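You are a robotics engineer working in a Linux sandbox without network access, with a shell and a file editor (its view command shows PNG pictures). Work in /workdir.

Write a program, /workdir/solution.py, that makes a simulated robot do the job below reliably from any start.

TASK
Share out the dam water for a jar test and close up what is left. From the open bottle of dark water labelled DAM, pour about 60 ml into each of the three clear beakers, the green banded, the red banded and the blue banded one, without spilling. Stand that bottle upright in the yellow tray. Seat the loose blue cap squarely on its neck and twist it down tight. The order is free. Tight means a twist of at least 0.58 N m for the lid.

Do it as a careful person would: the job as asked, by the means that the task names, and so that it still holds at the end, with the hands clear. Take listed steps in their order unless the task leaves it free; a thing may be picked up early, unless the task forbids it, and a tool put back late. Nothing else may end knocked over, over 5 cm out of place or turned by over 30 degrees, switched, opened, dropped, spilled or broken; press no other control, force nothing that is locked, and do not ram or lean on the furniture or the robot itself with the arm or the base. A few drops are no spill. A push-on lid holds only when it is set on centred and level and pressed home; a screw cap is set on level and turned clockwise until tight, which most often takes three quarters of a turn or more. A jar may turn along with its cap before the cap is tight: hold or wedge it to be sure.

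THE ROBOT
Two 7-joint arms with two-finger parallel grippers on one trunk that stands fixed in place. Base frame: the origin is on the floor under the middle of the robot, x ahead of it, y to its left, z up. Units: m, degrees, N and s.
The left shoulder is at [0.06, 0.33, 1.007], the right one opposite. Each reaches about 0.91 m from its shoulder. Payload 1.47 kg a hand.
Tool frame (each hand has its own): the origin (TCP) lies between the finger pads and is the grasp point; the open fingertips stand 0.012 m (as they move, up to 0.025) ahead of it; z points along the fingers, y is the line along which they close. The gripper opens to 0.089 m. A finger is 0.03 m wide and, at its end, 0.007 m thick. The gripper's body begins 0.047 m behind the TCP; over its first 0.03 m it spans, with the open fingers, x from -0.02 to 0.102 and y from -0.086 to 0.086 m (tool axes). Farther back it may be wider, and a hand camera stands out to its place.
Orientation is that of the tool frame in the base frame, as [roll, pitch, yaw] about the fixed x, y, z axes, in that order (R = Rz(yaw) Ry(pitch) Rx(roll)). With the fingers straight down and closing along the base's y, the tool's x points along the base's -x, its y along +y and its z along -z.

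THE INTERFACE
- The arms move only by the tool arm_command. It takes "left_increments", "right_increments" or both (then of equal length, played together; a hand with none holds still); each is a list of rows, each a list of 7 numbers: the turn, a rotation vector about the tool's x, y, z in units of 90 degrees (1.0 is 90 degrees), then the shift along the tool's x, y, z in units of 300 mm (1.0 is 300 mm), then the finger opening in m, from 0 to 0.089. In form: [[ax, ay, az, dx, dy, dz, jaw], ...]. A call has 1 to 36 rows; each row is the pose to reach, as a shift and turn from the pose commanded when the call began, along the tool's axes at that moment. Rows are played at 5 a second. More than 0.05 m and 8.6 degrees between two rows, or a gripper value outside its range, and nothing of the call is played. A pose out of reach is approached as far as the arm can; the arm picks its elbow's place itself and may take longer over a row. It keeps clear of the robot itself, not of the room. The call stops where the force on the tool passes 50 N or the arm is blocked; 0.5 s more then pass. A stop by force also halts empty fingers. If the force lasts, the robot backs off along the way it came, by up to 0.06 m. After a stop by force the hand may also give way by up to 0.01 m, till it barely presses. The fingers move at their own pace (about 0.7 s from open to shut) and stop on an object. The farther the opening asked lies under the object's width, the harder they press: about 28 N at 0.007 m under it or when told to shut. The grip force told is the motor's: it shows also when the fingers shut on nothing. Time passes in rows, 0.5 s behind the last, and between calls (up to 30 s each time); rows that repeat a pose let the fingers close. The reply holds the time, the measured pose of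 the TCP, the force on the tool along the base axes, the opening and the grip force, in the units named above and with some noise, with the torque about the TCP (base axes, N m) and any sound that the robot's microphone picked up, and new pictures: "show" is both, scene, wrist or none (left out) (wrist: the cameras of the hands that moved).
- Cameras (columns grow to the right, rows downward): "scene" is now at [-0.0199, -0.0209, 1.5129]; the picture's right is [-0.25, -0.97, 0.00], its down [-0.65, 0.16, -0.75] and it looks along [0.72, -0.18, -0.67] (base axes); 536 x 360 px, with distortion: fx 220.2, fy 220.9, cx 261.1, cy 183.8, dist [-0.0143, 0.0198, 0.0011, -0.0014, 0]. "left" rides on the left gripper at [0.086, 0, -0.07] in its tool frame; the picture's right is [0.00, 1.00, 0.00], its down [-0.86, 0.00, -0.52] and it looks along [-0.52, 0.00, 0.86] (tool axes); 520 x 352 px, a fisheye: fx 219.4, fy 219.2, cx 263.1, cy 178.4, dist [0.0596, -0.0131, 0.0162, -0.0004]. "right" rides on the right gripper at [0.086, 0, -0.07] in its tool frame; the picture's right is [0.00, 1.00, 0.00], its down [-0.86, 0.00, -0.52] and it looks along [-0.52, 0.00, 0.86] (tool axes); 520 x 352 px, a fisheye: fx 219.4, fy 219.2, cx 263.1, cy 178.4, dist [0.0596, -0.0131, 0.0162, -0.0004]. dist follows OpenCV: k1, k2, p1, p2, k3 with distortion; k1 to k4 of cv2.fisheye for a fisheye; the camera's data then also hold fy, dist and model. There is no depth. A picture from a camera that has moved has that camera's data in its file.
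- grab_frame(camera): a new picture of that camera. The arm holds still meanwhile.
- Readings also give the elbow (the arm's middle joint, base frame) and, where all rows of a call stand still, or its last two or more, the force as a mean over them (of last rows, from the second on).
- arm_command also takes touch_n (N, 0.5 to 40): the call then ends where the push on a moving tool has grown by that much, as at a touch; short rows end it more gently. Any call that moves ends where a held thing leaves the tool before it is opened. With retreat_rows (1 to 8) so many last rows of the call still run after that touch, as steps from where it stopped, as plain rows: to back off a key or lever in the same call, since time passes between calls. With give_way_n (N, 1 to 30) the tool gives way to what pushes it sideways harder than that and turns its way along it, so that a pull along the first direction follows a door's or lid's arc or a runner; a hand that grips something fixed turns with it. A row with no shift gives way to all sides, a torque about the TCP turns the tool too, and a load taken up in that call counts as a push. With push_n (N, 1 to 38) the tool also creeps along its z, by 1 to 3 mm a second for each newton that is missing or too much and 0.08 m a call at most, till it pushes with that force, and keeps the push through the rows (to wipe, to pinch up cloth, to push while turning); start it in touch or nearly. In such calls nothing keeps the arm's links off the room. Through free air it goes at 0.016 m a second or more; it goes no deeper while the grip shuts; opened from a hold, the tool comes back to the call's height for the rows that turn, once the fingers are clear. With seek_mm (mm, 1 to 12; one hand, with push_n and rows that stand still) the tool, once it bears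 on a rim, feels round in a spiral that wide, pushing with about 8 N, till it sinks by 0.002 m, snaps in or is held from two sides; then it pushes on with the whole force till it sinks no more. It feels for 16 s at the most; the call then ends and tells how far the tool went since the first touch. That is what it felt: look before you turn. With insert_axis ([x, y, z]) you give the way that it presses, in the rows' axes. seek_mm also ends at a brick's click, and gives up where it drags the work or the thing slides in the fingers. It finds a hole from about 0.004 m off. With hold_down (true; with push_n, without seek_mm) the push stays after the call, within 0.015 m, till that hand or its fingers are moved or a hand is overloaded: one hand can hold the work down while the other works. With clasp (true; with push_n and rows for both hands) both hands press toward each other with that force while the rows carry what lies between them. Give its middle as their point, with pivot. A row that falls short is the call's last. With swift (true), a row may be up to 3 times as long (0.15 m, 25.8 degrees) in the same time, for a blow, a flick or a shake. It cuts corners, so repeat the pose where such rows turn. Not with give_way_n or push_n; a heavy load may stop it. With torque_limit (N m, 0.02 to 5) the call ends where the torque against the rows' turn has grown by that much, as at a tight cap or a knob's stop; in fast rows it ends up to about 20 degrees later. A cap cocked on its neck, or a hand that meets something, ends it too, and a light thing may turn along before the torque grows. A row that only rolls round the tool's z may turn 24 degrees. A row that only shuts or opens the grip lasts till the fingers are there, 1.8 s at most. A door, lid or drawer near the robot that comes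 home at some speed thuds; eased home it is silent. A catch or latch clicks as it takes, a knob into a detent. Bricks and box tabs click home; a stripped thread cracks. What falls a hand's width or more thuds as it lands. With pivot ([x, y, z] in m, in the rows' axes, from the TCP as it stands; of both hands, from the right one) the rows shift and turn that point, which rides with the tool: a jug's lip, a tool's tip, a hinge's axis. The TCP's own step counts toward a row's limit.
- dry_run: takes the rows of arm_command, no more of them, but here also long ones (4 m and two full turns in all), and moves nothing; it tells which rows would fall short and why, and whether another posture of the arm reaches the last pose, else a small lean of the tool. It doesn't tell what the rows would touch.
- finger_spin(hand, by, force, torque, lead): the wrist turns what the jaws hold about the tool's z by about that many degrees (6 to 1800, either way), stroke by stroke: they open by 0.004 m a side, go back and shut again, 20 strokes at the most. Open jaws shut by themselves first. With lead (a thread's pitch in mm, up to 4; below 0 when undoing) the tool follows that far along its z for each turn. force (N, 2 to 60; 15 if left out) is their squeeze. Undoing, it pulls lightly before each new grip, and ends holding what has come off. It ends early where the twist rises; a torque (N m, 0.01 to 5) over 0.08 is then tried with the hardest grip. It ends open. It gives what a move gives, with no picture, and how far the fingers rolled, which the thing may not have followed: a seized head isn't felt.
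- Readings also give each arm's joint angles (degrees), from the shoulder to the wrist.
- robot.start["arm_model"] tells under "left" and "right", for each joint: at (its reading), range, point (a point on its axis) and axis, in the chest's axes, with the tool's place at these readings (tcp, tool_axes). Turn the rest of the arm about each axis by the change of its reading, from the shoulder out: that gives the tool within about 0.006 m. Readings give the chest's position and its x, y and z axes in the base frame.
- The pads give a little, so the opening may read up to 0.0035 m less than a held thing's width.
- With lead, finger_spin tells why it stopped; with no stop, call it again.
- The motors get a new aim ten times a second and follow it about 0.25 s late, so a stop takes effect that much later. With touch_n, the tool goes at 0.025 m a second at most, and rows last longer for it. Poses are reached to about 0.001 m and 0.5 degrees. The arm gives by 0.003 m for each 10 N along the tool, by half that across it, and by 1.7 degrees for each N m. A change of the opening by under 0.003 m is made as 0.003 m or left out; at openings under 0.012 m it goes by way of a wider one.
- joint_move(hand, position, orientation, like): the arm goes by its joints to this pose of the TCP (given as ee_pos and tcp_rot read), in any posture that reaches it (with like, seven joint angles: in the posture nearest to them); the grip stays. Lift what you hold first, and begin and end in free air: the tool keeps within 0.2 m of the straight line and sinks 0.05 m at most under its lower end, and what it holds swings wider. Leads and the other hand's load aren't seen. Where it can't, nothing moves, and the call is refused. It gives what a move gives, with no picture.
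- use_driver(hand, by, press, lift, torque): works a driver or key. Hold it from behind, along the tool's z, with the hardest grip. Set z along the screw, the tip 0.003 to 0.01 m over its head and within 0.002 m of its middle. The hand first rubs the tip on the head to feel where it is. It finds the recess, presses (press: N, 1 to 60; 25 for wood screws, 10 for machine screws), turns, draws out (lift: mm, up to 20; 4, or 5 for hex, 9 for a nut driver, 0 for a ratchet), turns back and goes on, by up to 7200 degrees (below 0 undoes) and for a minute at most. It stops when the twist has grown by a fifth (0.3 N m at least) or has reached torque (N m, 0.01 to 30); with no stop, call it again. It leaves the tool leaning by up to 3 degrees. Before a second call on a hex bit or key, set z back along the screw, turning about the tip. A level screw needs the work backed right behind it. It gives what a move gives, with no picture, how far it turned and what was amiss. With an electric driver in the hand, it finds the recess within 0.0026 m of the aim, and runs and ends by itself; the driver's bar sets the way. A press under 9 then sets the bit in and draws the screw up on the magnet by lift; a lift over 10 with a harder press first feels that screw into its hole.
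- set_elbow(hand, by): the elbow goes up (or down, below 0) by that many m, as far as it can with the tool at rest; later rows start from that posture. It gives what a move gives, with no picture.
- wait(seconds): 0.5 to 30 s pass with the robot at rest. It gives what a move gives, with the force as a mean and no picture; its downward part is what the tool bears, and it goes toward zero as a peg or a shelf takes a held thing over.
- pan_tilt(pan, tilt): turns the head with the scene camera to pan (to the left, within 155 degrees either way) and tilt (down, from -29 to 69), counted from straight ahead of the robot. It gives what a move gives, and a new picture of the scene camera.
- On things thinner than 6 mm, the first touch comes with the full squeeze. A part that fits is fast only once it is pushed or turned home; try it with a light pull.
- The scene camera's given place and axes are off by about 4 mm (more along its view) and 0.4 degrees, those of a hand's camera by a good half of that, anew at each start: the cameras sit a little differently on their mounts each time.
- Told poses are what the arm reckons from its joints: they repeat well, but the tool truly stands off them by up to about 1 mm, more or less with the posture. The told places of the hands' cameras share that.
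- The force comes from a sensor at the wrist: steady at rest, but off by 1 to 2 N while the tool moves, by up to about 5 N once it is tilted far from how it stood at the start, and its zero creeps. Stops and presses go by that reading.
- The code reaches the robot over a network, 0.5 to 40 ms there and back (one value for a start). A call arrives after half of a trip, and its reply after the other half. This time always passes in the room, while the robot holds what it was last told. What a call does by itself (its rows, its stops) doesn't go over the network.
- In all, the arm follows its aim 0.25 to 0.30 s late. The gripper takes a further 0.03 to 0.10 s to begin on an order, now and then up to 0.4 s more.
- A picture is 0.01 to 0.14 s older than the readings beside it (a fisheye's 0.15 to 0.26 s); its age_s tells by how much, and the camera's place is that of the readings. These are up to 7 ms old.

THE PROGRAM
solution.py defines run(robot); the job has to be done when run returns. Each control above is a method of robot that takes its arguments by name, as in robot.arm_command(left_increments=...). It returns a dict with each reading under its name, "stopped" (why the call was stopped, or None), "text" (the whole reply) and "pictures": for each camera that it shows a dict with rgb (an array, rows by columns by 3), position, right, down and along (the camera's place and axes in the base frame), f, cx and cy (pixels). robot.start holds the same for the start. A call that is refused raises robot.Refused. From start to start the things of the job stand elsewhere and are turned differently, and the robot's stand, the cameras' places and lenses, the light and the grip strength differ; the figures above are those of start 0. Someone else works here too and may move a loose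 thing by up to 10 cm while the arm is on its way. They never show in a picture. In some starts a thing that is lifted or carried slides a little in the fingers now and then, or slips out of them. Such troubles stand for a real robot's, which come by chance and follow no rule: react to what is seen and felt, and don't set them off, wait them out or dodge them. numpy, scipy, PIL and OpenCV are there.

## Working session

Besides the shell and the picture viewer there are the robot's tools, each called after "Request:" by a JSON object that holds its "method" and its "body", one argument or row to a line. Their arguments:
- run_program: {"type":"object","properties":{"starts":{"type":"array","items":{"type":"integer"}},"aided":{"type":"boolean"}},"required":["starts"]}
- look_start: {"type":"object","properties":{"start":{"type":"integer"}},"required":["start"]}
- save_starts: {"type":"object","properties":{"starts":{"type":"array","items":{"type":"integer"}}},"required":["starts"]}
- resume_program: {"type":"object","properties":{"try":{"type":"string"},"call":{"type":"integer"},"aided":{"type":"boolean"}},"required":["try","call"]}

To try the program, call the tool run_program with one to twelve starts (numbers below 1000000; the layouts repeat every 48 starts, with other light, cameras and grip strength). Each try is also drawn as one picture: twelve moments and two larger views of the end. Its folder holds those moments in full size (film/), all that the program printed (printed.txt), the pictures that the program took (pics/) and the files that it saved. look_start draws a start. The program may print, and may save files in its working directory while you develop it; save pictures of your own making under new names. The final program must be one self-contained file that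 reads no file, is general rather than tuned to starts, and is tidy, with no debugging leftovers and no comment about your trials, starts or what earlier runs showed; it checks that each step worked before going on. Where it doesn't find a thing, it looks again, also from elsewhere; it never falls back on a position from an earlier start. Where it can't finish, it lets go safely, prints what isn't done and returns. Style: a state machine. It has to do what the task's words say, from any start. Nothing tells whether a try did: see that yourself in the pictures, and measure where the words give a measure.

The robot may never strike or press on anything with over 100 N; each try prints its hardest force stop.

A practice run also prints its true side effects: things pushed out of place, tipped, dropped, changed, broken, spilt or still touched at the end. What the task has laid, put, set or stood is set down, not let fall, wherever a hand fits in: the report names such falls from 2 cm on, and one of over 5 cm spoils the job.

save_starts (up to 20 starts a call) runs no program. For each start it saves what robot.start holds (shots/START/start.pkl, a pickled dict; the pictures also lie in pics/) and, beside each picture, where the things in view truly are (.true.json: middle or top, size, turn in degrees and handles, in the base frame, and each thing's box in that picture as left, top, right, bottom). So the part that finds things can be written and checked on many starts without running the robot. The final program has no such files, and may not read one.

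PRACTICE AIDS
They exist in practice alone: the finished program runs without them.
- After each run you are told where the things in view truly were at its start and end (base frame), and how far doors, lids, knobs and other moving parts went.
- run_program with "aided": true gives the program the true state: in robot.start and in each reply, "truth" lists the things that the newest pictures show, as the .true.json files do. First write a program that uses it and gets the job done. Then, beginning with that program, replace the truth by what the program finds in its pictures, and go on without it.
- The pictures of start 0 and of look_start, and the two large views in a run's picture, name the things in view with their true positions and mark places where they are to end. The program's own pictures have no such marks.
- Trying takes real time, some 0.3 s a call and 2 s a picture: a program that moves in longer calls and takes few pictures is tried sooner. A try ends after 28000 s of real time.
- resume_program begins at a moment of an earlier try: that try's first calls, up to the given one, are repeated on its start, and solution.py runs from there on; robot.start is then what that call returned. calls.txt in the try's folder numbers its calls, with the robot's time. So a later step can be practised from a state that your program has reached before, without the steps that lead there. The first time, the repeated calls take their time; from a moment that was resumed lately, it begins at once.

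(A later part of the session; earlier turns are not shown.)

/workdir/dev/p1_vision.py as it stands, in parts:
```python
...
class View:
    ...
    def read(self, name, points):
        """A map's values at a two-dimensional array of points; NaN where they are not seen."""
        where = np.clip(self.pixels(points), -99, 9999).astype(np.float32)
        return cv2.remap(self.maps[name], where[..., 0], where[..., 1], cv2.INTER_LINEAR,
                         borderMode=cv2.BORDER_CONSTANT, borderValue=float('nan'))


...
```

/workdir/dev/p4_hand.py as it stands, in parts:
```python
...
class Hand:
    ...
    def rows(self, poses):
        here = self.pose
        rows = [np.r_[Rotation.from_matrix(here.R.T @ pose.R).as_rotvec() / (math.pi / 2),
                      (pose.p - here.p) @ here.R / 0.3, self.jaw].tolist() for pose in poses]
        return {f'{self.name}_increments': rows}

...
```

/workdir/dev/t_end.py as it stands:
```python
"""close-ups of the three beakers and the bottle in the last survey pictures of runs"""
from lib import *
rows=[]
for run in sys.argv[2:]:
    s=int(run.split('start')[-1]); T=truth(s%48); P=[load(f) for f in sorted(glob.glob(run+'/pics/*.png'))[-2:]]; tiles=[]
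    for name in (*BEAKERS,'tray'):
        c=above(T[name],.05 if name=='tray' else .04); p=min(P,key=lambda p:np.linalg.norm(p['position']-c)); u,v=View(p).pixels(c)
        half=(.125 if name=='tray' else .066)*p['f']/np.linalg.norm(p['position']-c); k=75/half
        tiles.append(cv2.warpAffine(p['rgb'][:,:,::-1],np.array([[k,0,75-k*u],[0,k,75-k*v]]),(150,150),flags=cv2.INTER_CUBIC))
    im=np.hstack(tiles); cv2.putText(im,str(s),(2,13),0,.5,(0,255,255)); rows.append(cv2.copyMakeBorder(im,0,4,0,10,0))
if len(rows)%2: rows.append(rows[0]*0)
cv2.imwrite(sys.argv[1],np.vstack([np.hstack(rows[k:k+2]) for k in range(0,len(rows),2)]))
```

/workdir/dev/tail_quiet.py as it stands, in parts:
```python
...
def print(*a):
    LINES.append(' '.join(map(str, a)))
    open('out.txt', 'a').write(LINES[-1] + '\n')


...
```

Request:
{"method": "run_program", "body": {
  "starts": [5028,5029,5030,5031,5032,5033,5034,5035,5036,5037,5038,5005]
}}

```text
start 5028: the program ran to its end; ended at 355 s after 201 calls; force stops 0; side effects: none; picture: runs/067_start5028/film.png
truly, at the start (base frame, m): sample bottle middle [0.681, 0.102, 0.946], turned -40.0 degrees; green banded beaker middle [0.671, -0.184, 0.925], turned 97.0 degrees; red banded beaker middle [0.679, -0.48, 0.925], turned 64.0 degrees; blue banded beaker middle [0.645, -0.298, 0.925], turned 164.0 degrees; yellow fittings tray top [0.721, 0.317, 0.883], turned -72.0 degrees
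truly, at the end (base frame, m): sample bottle middle [0.722, 0.315, 0.95], turned -62.0 degrees; green banded beaker middle [0.671, -0.184, 0.925], turned 97.0 degrees; red banded beaker middle [0.679, -0.48, 0.925], turned 64.0 degrees; blue banded beaker middle [0.645, -0.298, 0.925], turned 164.0 degrees; yellow fittings tray top [0.721, 0.317, 0.883], turned -72.0 degrees; lid middle [0.722, 0.315, 1.013], turned -44.0 degrees; fittings tray middle [0.721, 0.317, 0.9], turned -72.0 degrees
truly, parts that move: ball valve handle turns from 0 (shut) to 90 (open) degrees: -0 at the start, -0 to -0 on the way, -0 at the end; turbidity meter zero button slides from 0 (shut) to 3 (open) mm: -0 at the start, -0 to -0 on the way, -0 at the end; elbows drawer slides from 0 (shut) to 368 (open) mm: 0 at the start, 0 to 0 on the way, 0 at the end; acidity meter read button slides from 0 (shut) to 3 (open) mm: -0 at the start, -0 to -0 on the way, -0 at the end; vials drawer slides from 0 (shut) to 368 (open) mm: 0 at the start, 0 to 0 on the way, 0 at the end; acidity meter power button slides from 0 (shut) to 3 (open) mm: -0 at the start, -0 to -0 on the way, -0 at the end
survey
take_bottle
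pour
  the red beaker has 13 ml
  the red beaker has 49 ml
  the red beaker has 57 ml
pour
  the green beaker has 42 ml
  the green beaker has 61 ml
pour
  the blue beaker has 36 ml
  the blue beaker has 55 ml
  the blue beaker has 56 ml
  the blue beaker has 62 ml
pour
set_down
take_cap
steady_bottle
seat_cap
tighten
  the cap bears a twist of 0.70 N m
leave_bottle
take_bottle
stand_in_tray
survey
Done.

start 5029: the program ran to its end; ended at 343 s after 191 calls; force stops 0; side effects: none; picture: runs/067_start5029/film.png
truly, at the start (base frame, m): sample bottle middle [0.766, 0.278, 0.946], turned -127.0 degrees; green banded beaker middle [0.787, 0.053, 0.925], turned -91.0 degrees; red banded beaker middle [0.706, -0.158, 0.925], turned -111.0 degrees; blue banded beaker middle [0.615, -0.048, 0.925], turned 52.0 degrees; yellow fittings tray top [0.694, 0.547, 0.883], turned -127.0 degrees
truly, at the end (base frame, m): sample bottle middle [0.694, 0.558, 0.95], turned -84.0 degrees; green banded beaker middle [0.787, 0.053, 0.925], turned -91.0 degrees; red banded beaker middle [0.706, -0.158, 0.925], turned -111.0 degrees; blue banded beaker middle [0.615, -0.048, 0.925], turned 51.0 degrees; yellow fittings tray top [0.694, 0.547, 0.883], turned -127.0 degrees; lid middle [0.694, 0.558, 1.013], turned -146.0 degrees
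truly, parts that move: acidity meter read button slides from 0 (shut) to 3 (open) mm: -0 at the start, -0 to -0 on the way, -0 at the end; acidity meter power button slides from 0 (shut) to 3 (open) mm: -0 at the start, -0 to -0 on the way, -0 at the end; turbidity meter power button slides from 0 (shut) to 3 (open) mm: -0 at the start, -0 to -0 on the way, -0 at the end; electrode arm slides from 0 (shut) to 90 (open) mm: 0.1 at the start, 0.1 to 0.1 on the way, 0.1 at the end; ball valve handle turns from 0 (shut) to 90 (open) degrees: -0 at the start, -0 to -0 on the way, -0 at the end; turbidity meter read button slides from 0 (shut) to 3 (open) mm: -0 at the start, -0 to -0 on the way, -0 at the end; turbidity meter lid turns from 0 (shut) to 100 (open) degrees: -0 at the start, -0 to -0 on the way, -0 at the end; pump rollers turns from 0 (shut) to 360 (open) degrees: -0 at the start, -0 to -0 on the way, -0 at the end
survey
take_bottle
pour
  the red beaker has 11 ml
  the red beaker has 45 ml
  the red beaker has 59 ml
pour
  the blue beaker has 47 ml
  the blue beaker has 60 ml
pour
  the green beaker has 35 ml
  the green beaker has 56 ml
pour
set_down
take_cap
steady_bottle
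seat_cap
seat_cap
tighten
  the cap bears a twist of 0.78 N m
leave_bottle
take_bottle
stand_in_tray
survey
Done.

start 5030: the program ran to its end; ended at 337 s after 192 calls; force stops 0; side effects: none; picture: runs/067_start5030/film.png
truly, at the start (base frame, m): sample bottle middle [0.649, 0.025, 0.946], turned -84.0 degrees; green banded beaker middle [0.785, -0.04, 0.925], turned 127.0 degrees; red banded beaker middle [0.742, -0.233, 0.925], turned -148.0 degrees; blue banded beaker middle [0.613, 0.136, 0.925], turned -77.0 degrees; yellow fittings tray top [0.648, 0.573, 0.883], turned 93.0 degrees
truly, at the end (base frame, m): sample bottle middle [0.646, 0.575, 0.95], turned -48.0 degrees; green banded beaker middle [0.785, -0.04, 0.925], turned 127.0 degrees; red banded beaker middle [0.742, -0.233, 0.925], turned -148.0 degrees; blue banded beaker middle [0.613, 0.136, 0.925], turned -77.0 degrees; yellow fittings tray top [0.648, 0.573, 0.883], turned 93.0 degrees; lid middle [0.646, 0.575, 1.013], turned 79.0 degrees
truly, parts that move: ball valve handle turns from 0 (shut) to 90 (open) degrees: -0 at the start, -0 to -0 on the way, -0 at the end; turbidity meter read button slides from 0 (shut) to 3 (open) mm: -0 at the start, -0 to -0 on the way, -0 at the end; turbidity meter zero button slides from 0 (shut) to 3 (open) mm: -0 at the start, -0 to -0 on the way, -0 at the end; turbidity meter power button slides from 0 (shut) to 3 (open) mm: -0 at the start, -0 to -0 on the way, -0 at the end; pump rollers turns from 0 (shut) to 360 (open) degrees: -0 at the start, -0 to -0 on the way, -0 at the end; dosing pump dose dial turns from 0 (shut) to 120 (open) degrees: -0 at the start, -0 to -0 on the way, -0 at the end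; elbows drawer slides from 0 (shut) to 368 (open) mm: 0 at the start, 0 to 0 on the way, 0 at the end; left glassware cupboard door turns from 0 (shut) to 100 (open) degrees: 0 at the start, 0 to 0 on the way, 0 at the end
survey
take_bottle
pour
  the green beaker has 11 ml
  the green beaker has 52 ml
  the green beaker has 57 ml
pour
  the red beaker has 43 ml
  the red beaker has 61 ml
pour
pour
  the blue beaker has 35 ml
  the blue beaker has 57 ml
pour
set_down
take_cap
steady_bottle
seat_cap
tighten
  the cap bears a twist of 0.86 N m
leave_bottle
take_bottle
stand_in_tray
survey
Done.

start 5031: the program ran to its end; ended at 333 s after 184 calls; force stops 0; side effects: none; picture: runs/067_start5031/film.png
truly, at the start (base frame, m): sample bottle middle [0.788, -0.04, 0.946], turned -110.0 degrees; green banded beaker middle [0.584, -0.1, 0.925], turned -9.0 degrees; red banded beaker middle [0.637, -0.492, 0.925], turned 7.0 degrees; blue banded beaker middle [0.59, -0.339, 0.925], turned -159.0 degrees; yellow fittings tray top [0.694, 0.243, 0.883], turned 51.0 degrees
truly, at the end (base frame, m): sample bottle middle [0.701, 0.239, 0.95], turned -77.0 degrees; green banded beaker middle [0.584, -0.1, 0.925], turned -9.0 degrees; red banded beaker middle [0.637, -0.492, 0.925], turned 7.0 degrees; blue banded beaker middle [0.59, -0.339, 0.925], turned -159.0 degrees; yellow fittings tray top [0.694, 0.243, 0.883], turned 51.0 degrees; lid middle [0.701, 0.239, 1.013], turned -84.0 degrees; fittings tray middle [0.694, 0.243, 0.9], turned 51.0 degrees
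truly, parts that move: ball valve handle turns from 0 (shut) to 90 (open) degrees: -0 at the start, -0 to -0 on the way, -0 at the end; turbidity meter read button slides from 0 (shut) to 3 (open) mm: -0 at the start, -0 to -0 on the way, -0 at the end; turbidity meter zero button slides from 0 (shut) to 3 (open) mm: -0 at the start, -0 to -0 on the way, -0 at the end; elbows drawer slides from 0 (shut) to 368 (open) mm: 0 at the start, 0 to 0 on the way, 0 at the end; turbidity meter power button slides from 0 (shut) to 3 (open) mm: -0 at the start, -0 to -0 on the way, -0 at the end; acidity meter read button slides from 0 (shut) to 3 (open) mm: -0 at the start, -0 to -0 on the way, -0 at the end
survey
take_bottle
pour
  the red beaker has 13 ml
  the red beaker has 50 ml
  the red beaker has 56 ml
pour
  the green beaker has 41 ml
  the green beaker has 58 ml
pour
  the blue beaker has 42 ml
  the blue beaker has 57 ml
pour
set_down
take_cap
steady_bottle
seat_cap
tighten
  the cap bears a twist of 0.71 N m
leave_bottle
take_bottle
stand_in_tray
survey
Done.

start 5032: the program ran to its end; ended at 361 s after 202 calls; force stops 0; side effects: none; picture: runs/067_start5032/film.png
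truly, at the start (base frame, m): sample bottle middle [0.716, 0.16, 0.946], turned -80.0 degrees; green banded beaker middle [0.744, -0.018, 0.925], turned -76.0 degrees; red banded beaker middle [0.795, -0.23, 0.925], turned 95.0 degrees; blue banded beaker middle [0.588, -0.034, 0.925], turned 108.0 degrees; yellow fittings tray top [0.692, 0.366, 0.883], turned -160.0 degrees; lid middle [0.63, 0.164, 0.888], turned 0.0 degrees
truly, at the end (base frame, m): sample bottle middle [0.69, 0.364, 0.95], turned -75.0 degrees; green banded beaker middle [0.744, -0.018, 0.925], turned -75.0 degrees; red banded beaker middle [0.795, -0.23, 0.925], turned 95.0 degrees; blue banded beaker middle [0.588, -0.034, 0.925], turned 108.0 degrees; yellow fittings tray top [0.692, 0.366, 0.883], turned -160.0 degrees; lid middle [0.69, 0.364, 1.013], turned -150.0 degrees; fittings tray middle [0.692, 0.366, 0.9], turned -160.0 degrees
truly, parts that move: turbidity meter power button slides from 0 (shut) to 3 (open) mm: -0 at the start, -0 to -0 on the way, -0 at the end; turbidity meter zero button slides from 0 (shut) to 3 (open) mm: -0 at the start, -0 to -0 on the way, -0 at the end; ball valve handle turns from 0 (shut) to 90 (open) degrees: -0 at the start, -0 to -0 on the way, -0 at the end; pump rollers turns from 0 (shut) to 360 (open) degrees: -0 at the start, -0 to -0 on the way, -0 at the end; dosing pump dose dial turns from 0 (shut) to 120 (open) degrees: -0 at the start, -0 to -0 on the way, -0 at the end; elbows drawer slides from 0 (shut) to 368 (open) mm: 0 at the start, 0 to 0 on the way, 0 at the end; turbidity meter read button slides from 0 (shut) to 3 (open) mm: -0 at the start, -0 to -0 on the way, -0 at the end; left glassware cupboard door turns from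 0 (shut) to 100 (open) degrees: 0 at the start, 0 to 0 on the way, 0 at the end
survey
take_bottle
pour
  the red beaker has 12 ml
  the red beaker has 46 ml
  the red beaker has 62 ml
pour
  the green beaker has 39 ml
  the green beaker has 56 ml
  the green beaker has 59 ml
pour
  the bottle has slid by 4 mm
pour
  the blue beaker has 42 ml
  the blue beaker has 64 ml
pour
set_down
take_cap
steady_bottle
seat_cap
  the cap has slid by 2 mm
tighten
  the cap bears a twist of 0.86 N m
leave_bottle
take_bottle
stand_in_tray
survey
Done.

start 5033: the program ran to its end; ended at 355 s after 197 calls; force stops 0; side effects: none; picture: runs/067_start5033/film.png
truly, at the start (base frame, m): sample bottle middle [0.769, -0.175, 0.946], turned 14.0 degrees; green banded beaker middle [0.662, -0.339, 0.925], turned -137.0 degrees; red banded beaker middle [0.666, -0.562, 0.925], turned 74.0 degrees; blue banded beaker middle [0.639, -0.22, 0.925], turned 167.0 degrees; yellow fittings tray top [0.634, 0.128, 0.883], turned 91.0 degrees; lid middle [0.63, -0.101, 0.888], turned 0.0 degrees; fittings tray middle [0.634, 0.128, 0.9], turned 91.0 degrees
truly, at the end (base frame, m): sample bottle middle [0.632, 0.131, 0.95], turned 87.0 degrees; green banded beaker middle [0.662, -0.339, 0.925], turned -137.0 degrees; red banded beaker middle [0.666, -0.562, 0.925], turned 74.0 degrees; blue banded beaker middle [0.639, -0.22, 0.925], turned 167.0 degrees; yellow fittings tray top [0.634, 0.128, 0.883], turned 91.0 degrees; lid middle [0.632, 0.131, 1.013], turned 20.0 degrees; fittings tray middle [0.634, 0.128, 0.9], turned 91.0 degrees
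truly, parts that move: ball valve handle turns from 0 (shut) to 90 (open) degrees: -0 at the start, -0 to -0 on the way, -0 at the end; turbidity meter read button slides from 0 (shut) to 3 (open) mm: -0 at the start, -0 to -0 on the way, -0 at the end; turbidity meter zero button slides from 0 (shut) to 3 (open) mm: -0 at the start, -0 to -0 on the way, -0 at the end; elbows drawer slides from 0 (shut) to 368 (open) mm: 0 at the start, 0 to 0 on the way, 0 at the end; vials drawer slides from 0 (shut) to 368 (open) mm: 0 at the start, 0 to 0 on the way, 0 at the end; turbidity meter power button slides from 0 (shut) to 3 (open) mm: -0 at the start, -0 to -0 on the way, -0 at the end
survey
take_bottle
pour
  the bottle has slid by 3 mm
pour
  the blue beaker has 15 ml
  the blue beaker has 43 ml
  the blue beaker has 60 ml
pour
  the red beaker has 39 ml
  the red beaker has 60 ml
pour
  the green beaker has 36 ml
  the green beaker has 57 ml
pour
set_down
  the bottle has slid by 8 mm
set_down
take_cap
steady_bottle
seat_cap
tighten
  the cap bears a twist of 0.69 N m
leave_bottle
take_bottle
stand_in_tray
survey
Done.

start 5034: the program ran to its end; ended at 352 s after 197 calls; force stops 0; side effects: none; picture: runs/067_start5034/film.png
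truly, at the start (base frame, m): sample bottle middle [0.78, -0.074, 0.946], turned 104.0 degrees; green banded beaker middle [0.637, -0.159, 0.925], turned 80.0 degrees; red banded beaker middle [0.631, -0.277, 0.925], turned -99.0 degrees; blue banded beaker middle [0.733, -0.262, 0.925], turned 171.0 degrees; yellow fittings tray top [0.709, 0.312, 0.883], turned -2.0 degrees; lid middle [0.63, 0.028, 0.888], turned 0.0 degrees
truly, at the end (base frame, m): sample bottle middle [0.708, 0.316, 0.95], turned 134.0 degrees; green banded beaker middle [0.637, -0.159, 0.925], turned 80.0 degrees; red banded beaker middle [0.631, -0.277, 0.925], turned -99.0 degrees; blue banded beaker middle [0.733, -0.262, 0.925], turned 171.0 degrees; yellow fittings tray top [0.709, 0.312, 0.883], turned -2.0 degrees; lid middle [0.708, 0.316, 1.013], turned 64.0 degrees; fittings tray middle [0.709, 0.312, 0.9], turned -2.0 degrees
truly, parts that move: ball valve handle turns from 0 (shut) to 90 (open) degrees: -0 at the start, -0 to -0 on the way, -0 at the end; turbidity meter read button slides from 0 (shut) to 3 (open) mm: -0 at the start, -0 to -0 on the way, -0 at the end; turbidity meter zero button slides from 0 (shut) to 3 (open) mm: -0 at the start, -0 to -0 on the way, -0 at the end; elbows drawer slides from 0 (shut) to 368 (open) mm: 0 at the start, 0 to 0 on the way, 0 at the end; pump rollers turns from 0 (shut) to 360 (open) degrees: -0 at the start, -0 to -0 on the way, -0 at the end; dosing pump dose dial turns from 0 (shut) to 120 (open) degrees: -0 at the start, -0 to -0 on the way, -0 at the end; turbidity meter power button slides from 0 (shut) to 3 (open) mm: -0 at the start, -0 to -0 on the way, -0 at the end; electrode arm slides from 0 (shut) to 90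 (open) mm: 0.1 at the start, 0.1 to 0.1 on the way, 0.1 at the end
survey
take_bottle
pour
  the red beaker has 10 ml
  the red beaker has 44 ml
  the red beaker has 68 ml
pour
  the blue beaker has 50 ml
  the blue beaker has 58 ml
pour
  the green beaker has 35 ml
  the green beaker has 51 ml
  the green beaker has 61 ml
pour
set_down
  the bottle has slid by 7 mm
set_down
take_cap
steady_bottle
seat_cap
tighten
  the cap bears a twist of 0.65 N m
leave_bottle
take_bottle
stand_in_tray
survey
Done.

start 5035: the program ran to its end; ended at 351 s after 192 calls; force stops 0; side effects: none; picture: runs/067_start5035/film.png
truly, at the start (base frame, m): sample bottle middle [0.745, -0.185, 0.946], turned 35.0 degrees; green banded beaker middle [0.613, -0.148, 0.925], turned 67.0 degrees; red banded beaker middle [0.631, -0.587, 0.925], turned -5.0 degrees; blue banded beaker middle [0.591, -0.331, 0.925], turned 79.0 degrees; yellow fittings tray top [0.681, 0.31, 0.883], turned 91.0 degrees
truly, at the end (base frame, m): sample bottle middle [0.681, 0.314, 0.95], turned 75.0 degrees; green banded beaker middle [0.613, -0.148, 0.925], turned 67.0 degrees; red banded beaker middle [0.631, -0.587, 0.925], turned -5.0 degrees; blue banded beaker middle [0.591, -0.331, 0.925], turned 79.0 degrees; yellow fittings tray top [0.681, 0.31, 0.883], turned 91.0 degrees; lid middle [0.681, 0.314, 1.013], turned 82.0 degrees; fittings tray middle [0.681, 0.31, 0.9], turned 91.0 degrees
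truly, parts that move: ball valve handle turns from 0 (shut) to 90 (open) degrees: -0 at the start, -0 to -0 on the way, -0 at the end; pump rollers turns from 0 (shut) to 360 (open) degrees: -0 at the start, -0 to -0 on the way, -0 at the end; turbidity meter read button slides from 0 (shut) to 3 (open) mm: -0 at the start, -0 to -0 on the way, -0 at the end; turbidity meter zero button slides from 0 (shut) to 3 (open) mm: -0 at the start, -0 to -0 on the way, -0 at the end; elbows drawer slides from 0 (shut) to 368 (open) mm: 0 at the start, 0 to 0 on the way, 0 at the end; vials drawer slides from 0 (shut) to 368 (open) mm: 0 at the start, 0 to 0 on the way, 0 at the end; acidity meter read button slides from 0 (shut) to 3 (open) mm: -0 at the start, -0 to -0 on the way, -0 at the end; acidity meter power button slides from 0 (shut) to 3 (open) mm: -0 at the start, -0 to -0 on the way, -0 at the end
survey
take_bottle
pour
  the red beaker has 16 ml
  the red beaker has 46 ml
  the red beaker has 62 ml
pour
  the green beaker has 37 ml
  the green beaker has 59 ml
pour
  the bottle has slid by 8 mm
pour
  the blue beaker has 37 ml
  the blue beaker has 59 ml
pour
set_down
take_cap
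steady_bottle
seat_cap
tighten
  the cap bears a twist of 0.78 N m
leave_bottle
take_bottle
stand_in_tray
survey
Done.

start 5036: the program ran to its end; ended at 385 s after 212 calls; force stops 0; side effects: none; picture: runs/067_start5036/film.png
truly, at the start (base frame, m): sample bottle middle [0.782, 0.138, 0.946], turned -2.0 degrees; green banded beaker middle [0.801, -0.236, 0.925], turned -58.0 degrees; red banded beaker middle [0.686, -0.444, 0.925], turned -162.0 degrees; blue banded beaker middle [0.756, -0.015, 0.925], turned -123.0 degrees; yellow fittings tray top [0.751, 0.386, 0.883], turned -124.0 degrees
truly, at the end (base frame, m): sample bottle middle [0.756, 0.396, 0.95], turned 0.0 degrees; green banded beaker middle [0.801, -0.236, 0.925], turned -58.0 degrees; red banded beaker middle [0.686, -0.444, 0.925], turned -162.0 degrees; blue banded beaker middle [0.756, -0.015, 0.925], turned -123.0 degrees; yellow fittings tray top [0.751, 0.386, 0.883], turned -124.0 degrees; lid middle [0.756, 0.396, 1.013], turned 93.0 degrees; fittings tray middle [0.751, 0.386, 0.9], turned -124.0 degrees
truly, parts that move: turbidity meter power button slides from 0 (shut) to 3 (open) mm: -0 at the start, -0 to -0 on the way, -0 at the end; turbidity meter zero button slides from 0 (shut) to 3 (open) mm: -0 at the start, -0 to -0 on the way, -0 at the end; ball valve handle turns from 0 (shut) to 90 (open) degrees: -0 at the start, -0 to -0 on the way, -0 at the end; turbidity meter read button slides from 0 (shut) to 3 (open) mm: -0 at the start, -0 to -0 on the way, -0 at the end; pump rollers turns from 0 (shut) to 360 (open) degrees: -0 at the start, -0 to -0 on the way, -0 at the end; dosing pump dose dial turns from 0 (shut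) to 120 (open) degrees: -0 at the start, -0 to -0 on the way, -0 at the end; elbows drawer slides from 0 (shut) to 368 (open) mm: 0 at the start, 0 to 0 on the way, 0 at the end; acidity meter read button slides from 0 (shut) to 3 (open) mm: -0 at the start, -0 to -0 on the way, -0 at the end
survey
take_bottle
  the bottle has slid by 33 mm
pour
  the bottle has slid too far and has to be gripped anew
recover
survey
take_bottle
pour
  the green beaker has 13 ml
  the green beaker has 43 ml
  the green beaker has 63 ml
pour
  the red beaker has 39 ml
  the red beaker has 62 ml
pour
  the blue beaker has 39 ml
  the blue beaker has 58 ml
pour
set_down
take_cap
steady_bottle
seat_cap
tighten
  the cap bears a twist of 0.87 N m
leave_bottle
take_bottle
stand_in_tray
survey
Done.

start 5037: the program ran to its end; ended at 477 s after 284 calls; force stops 0; side effects: none; picture: runs/067_start5037/film.png
truly, at the start (base frame, m): sample bottle middle [0.662, -0.071, 0.946], turned 5.0 degrees; green banded beaker middle [0.761, -0.105, 0.925], turned 70.0 degrees; red banded beaker middle [0.697, -0.488, 0.925], turned 7.0 degrees; blue banded beaker middle [0.611, -0.309, 0.925], turned 168.0 degrees; yellow fittings tray top [0.711, 0.341, 0.883], turned 105.0 degrees
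truly, at the end (base frame, m): sample bottle middle [0.73, 0.351, 0.95], turned 62.0 degrees; green banded beaker middle [0.761, -0.105, 0.925], turned 70.0 degrees; red banded beaker middle [0.697, -0.488, 0.925], turned 7.0 degrees; blue banded beaker middle [0.611, -0.309, 0.925], turned 168.0 degrees; yellow fittings tray top [0.711, 0.341, 0.883], turned 105.0 degrees; lid middle [0.73, 0.351, 1.013], turned -106.0 degrees; fittings tray middle [0.711, 0.341, 0.9], turned 105.0 degrees
truly, parts that move: ball valve handle turns from 0 (shut) to 90 (open) degrees: -0 at the start, -0 to -0 on the way, -0 at the end; turbidity meter read button slides from 0 (shut) to 3 (open) mm: -0 at the start, -0 to -0 on the way, -0 at the end; turbidity meter zero button slides from 0 (shut) to 3 (open) mm: -0 at the start, -0 to -0 on the way, -0 at the end; elbows drawer slides from 0 (shut) to 368 (open) mm: 0 at the start, 0 to 0 on the way, 0 at the end; pump rollers turns from 0 (shut) to 360 (open) degrees: -0 at the start, -0 to -0 on the way, -0 at the end; turbidity meter power button slides from 0 (shut) to 3 (open) mm: -0 at the start, -0 to -0 on the way, -0 at the end; acidity meter read button slides from 0 (shut) to 3 (open) mm: -0 at the start, -0 to -0 on the way, -0 at the end; acidity meter power button slides from 0 (shut) to 3 (open) mm: -0 at the start, -0 to -0 on the way, -0 at the end
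survey
take_bottle
pour
  the red beaker has 9 ml
  the red beaker has 46 ml
  the red beaker has 64 ml
pour
  the bottle has slid by 4 mm
pour
  the green beaker has 42 ml
  the green beaker has 60 ml
pour
  the bottle has slid by 12 mm
pour
  the bottle has slid by 3 mm
pour
  the bottle has slid too far and has to be gripped anew
recover
  the bottle has slid by 3 mm
recover
survey
take_bottle
  the bottle has left the left hand
recover
survey
take_bottle
  the bottle has slid by 39 mm
pour
  the bottle has slid too far and has to be gripped anew
recover
survey
take_bottle
pour
  the blue beaker has 40 ml
  the blue beaker has 60 ml
pour
set_down
take_cap
steady_bottle
seat_cap
  the cap has slid by 8 mm
tighten
  the cap bears a twist of 0.68 N m
leave_bottle
take_bottle
  the bottle has slid by 43 mm
stand_in_tray
  the bottle has slid by 4 mm
stand_in_tray
survey
Done.

start 5038: the program ran to its end; ended at 315 s after 182 calls; force stops 0; side effects: none; picture: runs/067_start5038/film.png
truly, at the start (base frame, m): sample bottle middle [0.801, -0.156, 0.946], turned 30.0 degrees; green banded beaker middle [0.759, -0.435, 0.925], turned -6.0 degrees; red banded beaker middle [0.637, -0.483, 0.925], turned 33.0 degrees; blue banded beaker middle [0.682, -0.311, 0.925], turned 50.0 degrees; yellow fittings tray top [0.721, 0.172, 0.883], turned 118.0 degrees
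truly, at the end (base frame, m): sample bottle middle [0.724, 0.175, 0.95], turned 63.0 degrees; green banded beaker middle [0.759, -0.435, 0.925], turned -6.0 degrees; red banded beaker middle [0.637, -0.483, 0.925], turned 33.0 degrees; blue banded beaker middle [0.682, -0.311, 0.925], turned 50.0 degrees; yellow fittings tray top [0.721, 0.172, 0.883], turned 118.0 degrees; lid middle [0.724, 0.175, 1.013], turned 165.0 degrees; fittings tray middle [0.721, 0.172, 0.9], turned 118.0 degrees
truly, parts that move: ball valve handle turns from 0 (shut) to 90 (open) degrees: -0 at the start, -0 to -0 on the way, -0 at the end; turbidity meter read button slides from 0 (shut) to 3 (open) mm: -0 at the start, -0 to -0 on the way, -0 at the end; turbidity meter zero button slides from 0 (shut) to 3 (open) mm: -0 at the start, -0 to -0 on the way, -0 at the end; elbows drawer slides from 0 (shut) to 368 (open) mm: 0 at the start, 0 to 0 on the way, 0 at the end; pump rollers turns from 0 (shut) to 360 (open) degrees: -0 at the start, -0 to -0 on the way, -0 at the end; dosing pump dose dial turns from 0 (shut) to 120 (open) degrees: -0 at the start, -0 to -0 on the way, -0 at the end; turbidity meter power button slides from 0 (shut) to 3 (open) mm: -0 at the start, -0 to -0 on the way, -0 at the end; acidity meter read button slides from 0 (shut) to 3 (open) mm: -0 at the start, -0 to -0 on the way, -0 at the end
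survey
take_bottle
pour
  the red beaker has 8 ml
  the red beaker has 47 ml
  the red beaker has 59 ml
pour
  the green beaker has 42 ml
  the green beaker has 58 ml
pour
  the blue beaker has 42 ml
  the blue beaker has 60 ml
pour
set_down
take_cap
steady_bottle
seat_cap
tighten
  the cap bears a twist of 0.66 N m
leave_bottle
take_bottle
stand_in_tray
survey
Done.

start 5005: the program ran to its end; ended at 350 s after 189 calls; force stops 0; side effects: none; picture: runs/067_start5005/film.png
truly, at the start (base frame, m): sample bottle middle [0.779, 0.275, 0.946], turned -39.0 degrees; green banded beaker middle [0.589, -0.006, 0.925], turned 176.0 degrees; red banded beaker middle [0.726, -0.113, 0.925], turned 58.0 degrees; blue banded beaker middle [0.62, 0.148, 0.925], turned 125.0 degrees; yellow fittings tray top [0.729, 0.494, 0.883], turned -90.0 degrees
truly, at the end (base frame, m): sample bottle middle [0.733, 0.506, 0.95], turned 41.0 degrees; green banded beaker middle [0.589, -0.006, 0.925], turned 176.0 degrees; red banded beaker middle [0.726, -0.113, 0.925], turned 58.0 degrees; blue banded beaker middle [0.62, 0.148, 0.925], turned 125.0 degrees; yellow fittings tray top [0.73, 0.494, 0.883], turned -90.0 degrees; lid middle [0.733, 0.506, 1.013], turned -153.0 degrees; fittings tray middle [0.73, 0.494, 0.9], turned -90.0 degrees
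truly, parts that move: acidity meter read button slides from 0 (shut) to 3 (open) mm: -0 at the start, -0 to -0 on the way, -0 at the end; acidity meter power button slides from 0 (shut) to 3 (open) mm: -0 at the start, -0 to -0 on the way, -0 at the end; electrode arm slides from 0 (shut) to 90 (open) mm: 0.1 at the start, 0.1 to 0.1 on the way, 0.1 at the end; turbidity meter power button slides from 0 (shut) to 3 (open) mm: -0 at the start, -0 to -0 on the way, -0 at the end; ball valve handle turns from 0 (shut) to 90 (open) degrees: -0 at the start, -0 to -0 on the way, -0 at the end; pump rollers turns from 0 (shut) to 360 (open) degrees: -0 at the start, -0 to -0 on the way, -0 at the end; turbidity meter read button slides from 0 (shut) to 3 (open) mm: -0 at the start, -0 to -0 on the way, -0 at the end; turbidity meter zero button slides from 0 (shut) to 3 (open) mm: -0 at the start, -0 to -0 on the way, -0 at the end
survey
take_bottle
pour
  the green beaker has 13 ml
  the green beaker has 45 ml
  the green beaker has 61 ml
pour
pour
  the blue beaker has 42 ml
  the blue beaker has 59 ml
pour
  the red beaker has 45 ml
  the red beaker has 61 ml
pour
set_down
take_cap
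steady_bottle
seat_cap
tighten
  the cap bears a twist of 0.71 N m
leave_bottle
take_bottle
stand_in_tray
survey
Done.
```

```bash
cd /workdir/dev; python3 t_end.py /tmp/end.png ../runs/067_start*; cat t_gauge.py; python3 t_gauge.py ../runs/067_start5034 2>&1 | tail -20
```

```text
from lib import *
run=sys.argv[1]; T=truth(int(run.split('start')[-1])%48); keep=[]
for f in sorted(glob.glob(run+'/pics/*.png')):
    if '/000_' in f: continue
    p=load(f); fr=frame_of(p,CARRY_GRIPS[0][0]); tilt=math.degrees(math.acos(np.clip(fr.R[2,2],-1,1)))
    if 42<tilt<80 and abs(tool_of(p).R[2,1])>.4:
        b=min(BEAKERS,key=lambda b:apart(T[b],fr.p+fr.R[:,2]*MOUTH_H)); v=View(p,own_balls(p,.058,'bottle',CARRY_GRIPS[0][0])); rim=fit_rim(v,T[b]); w=see_water(v,T[b])
        print(os.path.basename(f),b,'tilt %.0f rim %.2f r %.1f'%(tilt,rim.support,rim.radius*1e3),w and round(w,1))
039_right.png red tilt 56 rim 0.85 r 36.1 10.1
046_right.png red tilt 62 rim 0.83 r 36.5 44.1
054_right.png red tilt 64 rim 0.84 r 36.5 67.6
064_right.png blue tilt 63 rim 0.77 r 36.4 0.0
072_right.png blue tilt 69 rim 0.71 r 36.4 50.0
076_right.png blue tilt 59 rim 0.76 r 36.2 51.5
083_right.png blue tilt 70 rim 0.68 r 36.5 58.2
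093_right.png green tilt 69 rim 0.61 r 36.6 0.0
101_right.png green tilt 74 rim 0.46 r 37.2 35.3
108_right.png green tilt 74 rim 0.44 r 37.2 51.2
115_right.png green tilt 74 rim 0.52 r 36.8 61.5
```

View /tmp/end.png

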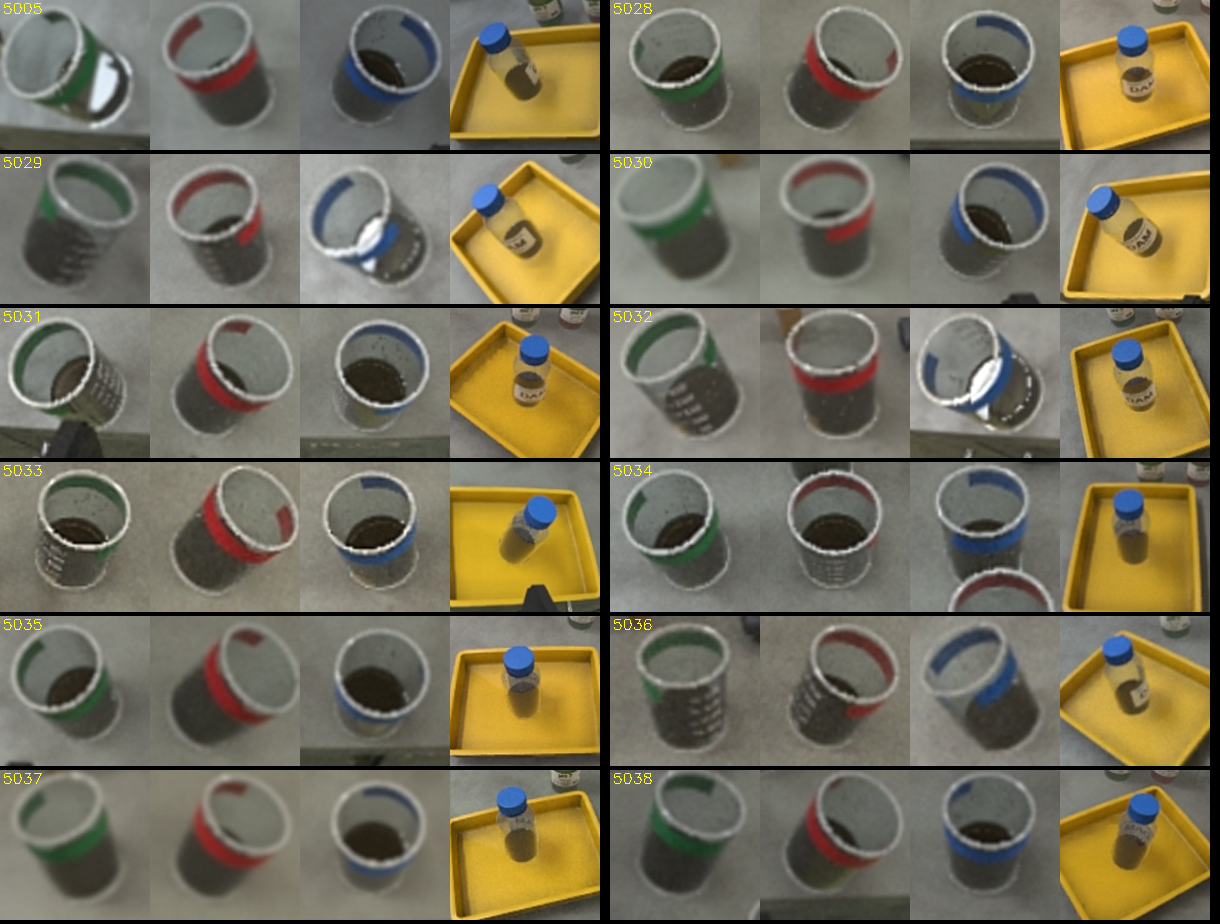

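```bash
cd /workdir; python3 - <<'EOF'
import glob,re,numpy as np
fin=[];rows=[]
for d in sorted(glob.glob('runs/0[5-6]*_start*')):
    try: t=open(d+'/printed.txt').read()
    except: continue
    if 'Done.' not in t or 'take_cap' not in t: continue
    seq={}
    for b,v in re.findall(r'the (\w+) beaker has (\d+) ml',t): seq.setdefault(b,[]).append(int(v))
    if len(seq)<3: continue
    for i,(b,v) in enumerate(seq.items()):
        fin.append(v[-1])
        if abs(v[-1]-60)>5: print(d,b,i,v)
        for a,c in zip([0]+v,v):
            if 40<=a: rows.append((i,60-a,c-a))
fin=np.array(fin); print(len(fin),fin.mean(),fin.std(),np.unique(fin,return_counts=True))
r=np.array(rows)
for i in range(3):
  for lo,hi in((4,9),(10,14),(15,20)):
    m=(r[:,0]==i)&(r[:,1]>=lo)&(r[:,1]<=hi); e=r[m,2]-r[m,1]
    if m.any(): print(i,lo,hi,m.sum(),'%.1f %.1f'%(e.mean(),e.std()),e.min(),e.max())
EOF
```

```text
runs/050_start3054 green 1 [42, 67]
runs/051_start3069 red 0 [15, 71]
runs/052_start3074 blue 0 [10, 48, 69]
runs/055_start3089 blue 1 [37, 54, 54, 66]
runs/055_start3091 red 1 [42, 56, 67]
runs/056_start3099 blue 1 [41, 67]
runs/056_start3102 green 2 [40, 66]
runs/056_start3105 green 2 [66]
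runs/067_start5034 red 0 [10, 44, 68]
252 60.11507936507937 2.663437552651796 (array([56, 57, 58, 59, 60, 61, 62, 63, 64, 65, 66, 67, 68, 69, 71]), array([18, 26, 33, 30, 39, 37, 30, 15,  9,  6,  3,  3,  1,  1,  1]))
0 4 9 19 -0.4 2.8 -6 5
0 10 14 28 -0.2 3.3 -7 9
0 15 20 25 0.5 3.1 -8 8
1 4 9 20 0.5 3.5 -6 7
1 10 14 7 -1.6 3.0 -6 3
1 15 20 43 -0.4 3.8 -11 7
2 4 9 11 -1.2 2.2 -5 2
2 10 14 3 -2.3 1.7 -4 0
2 15 20 40 0.1 2.2 -4 6
```

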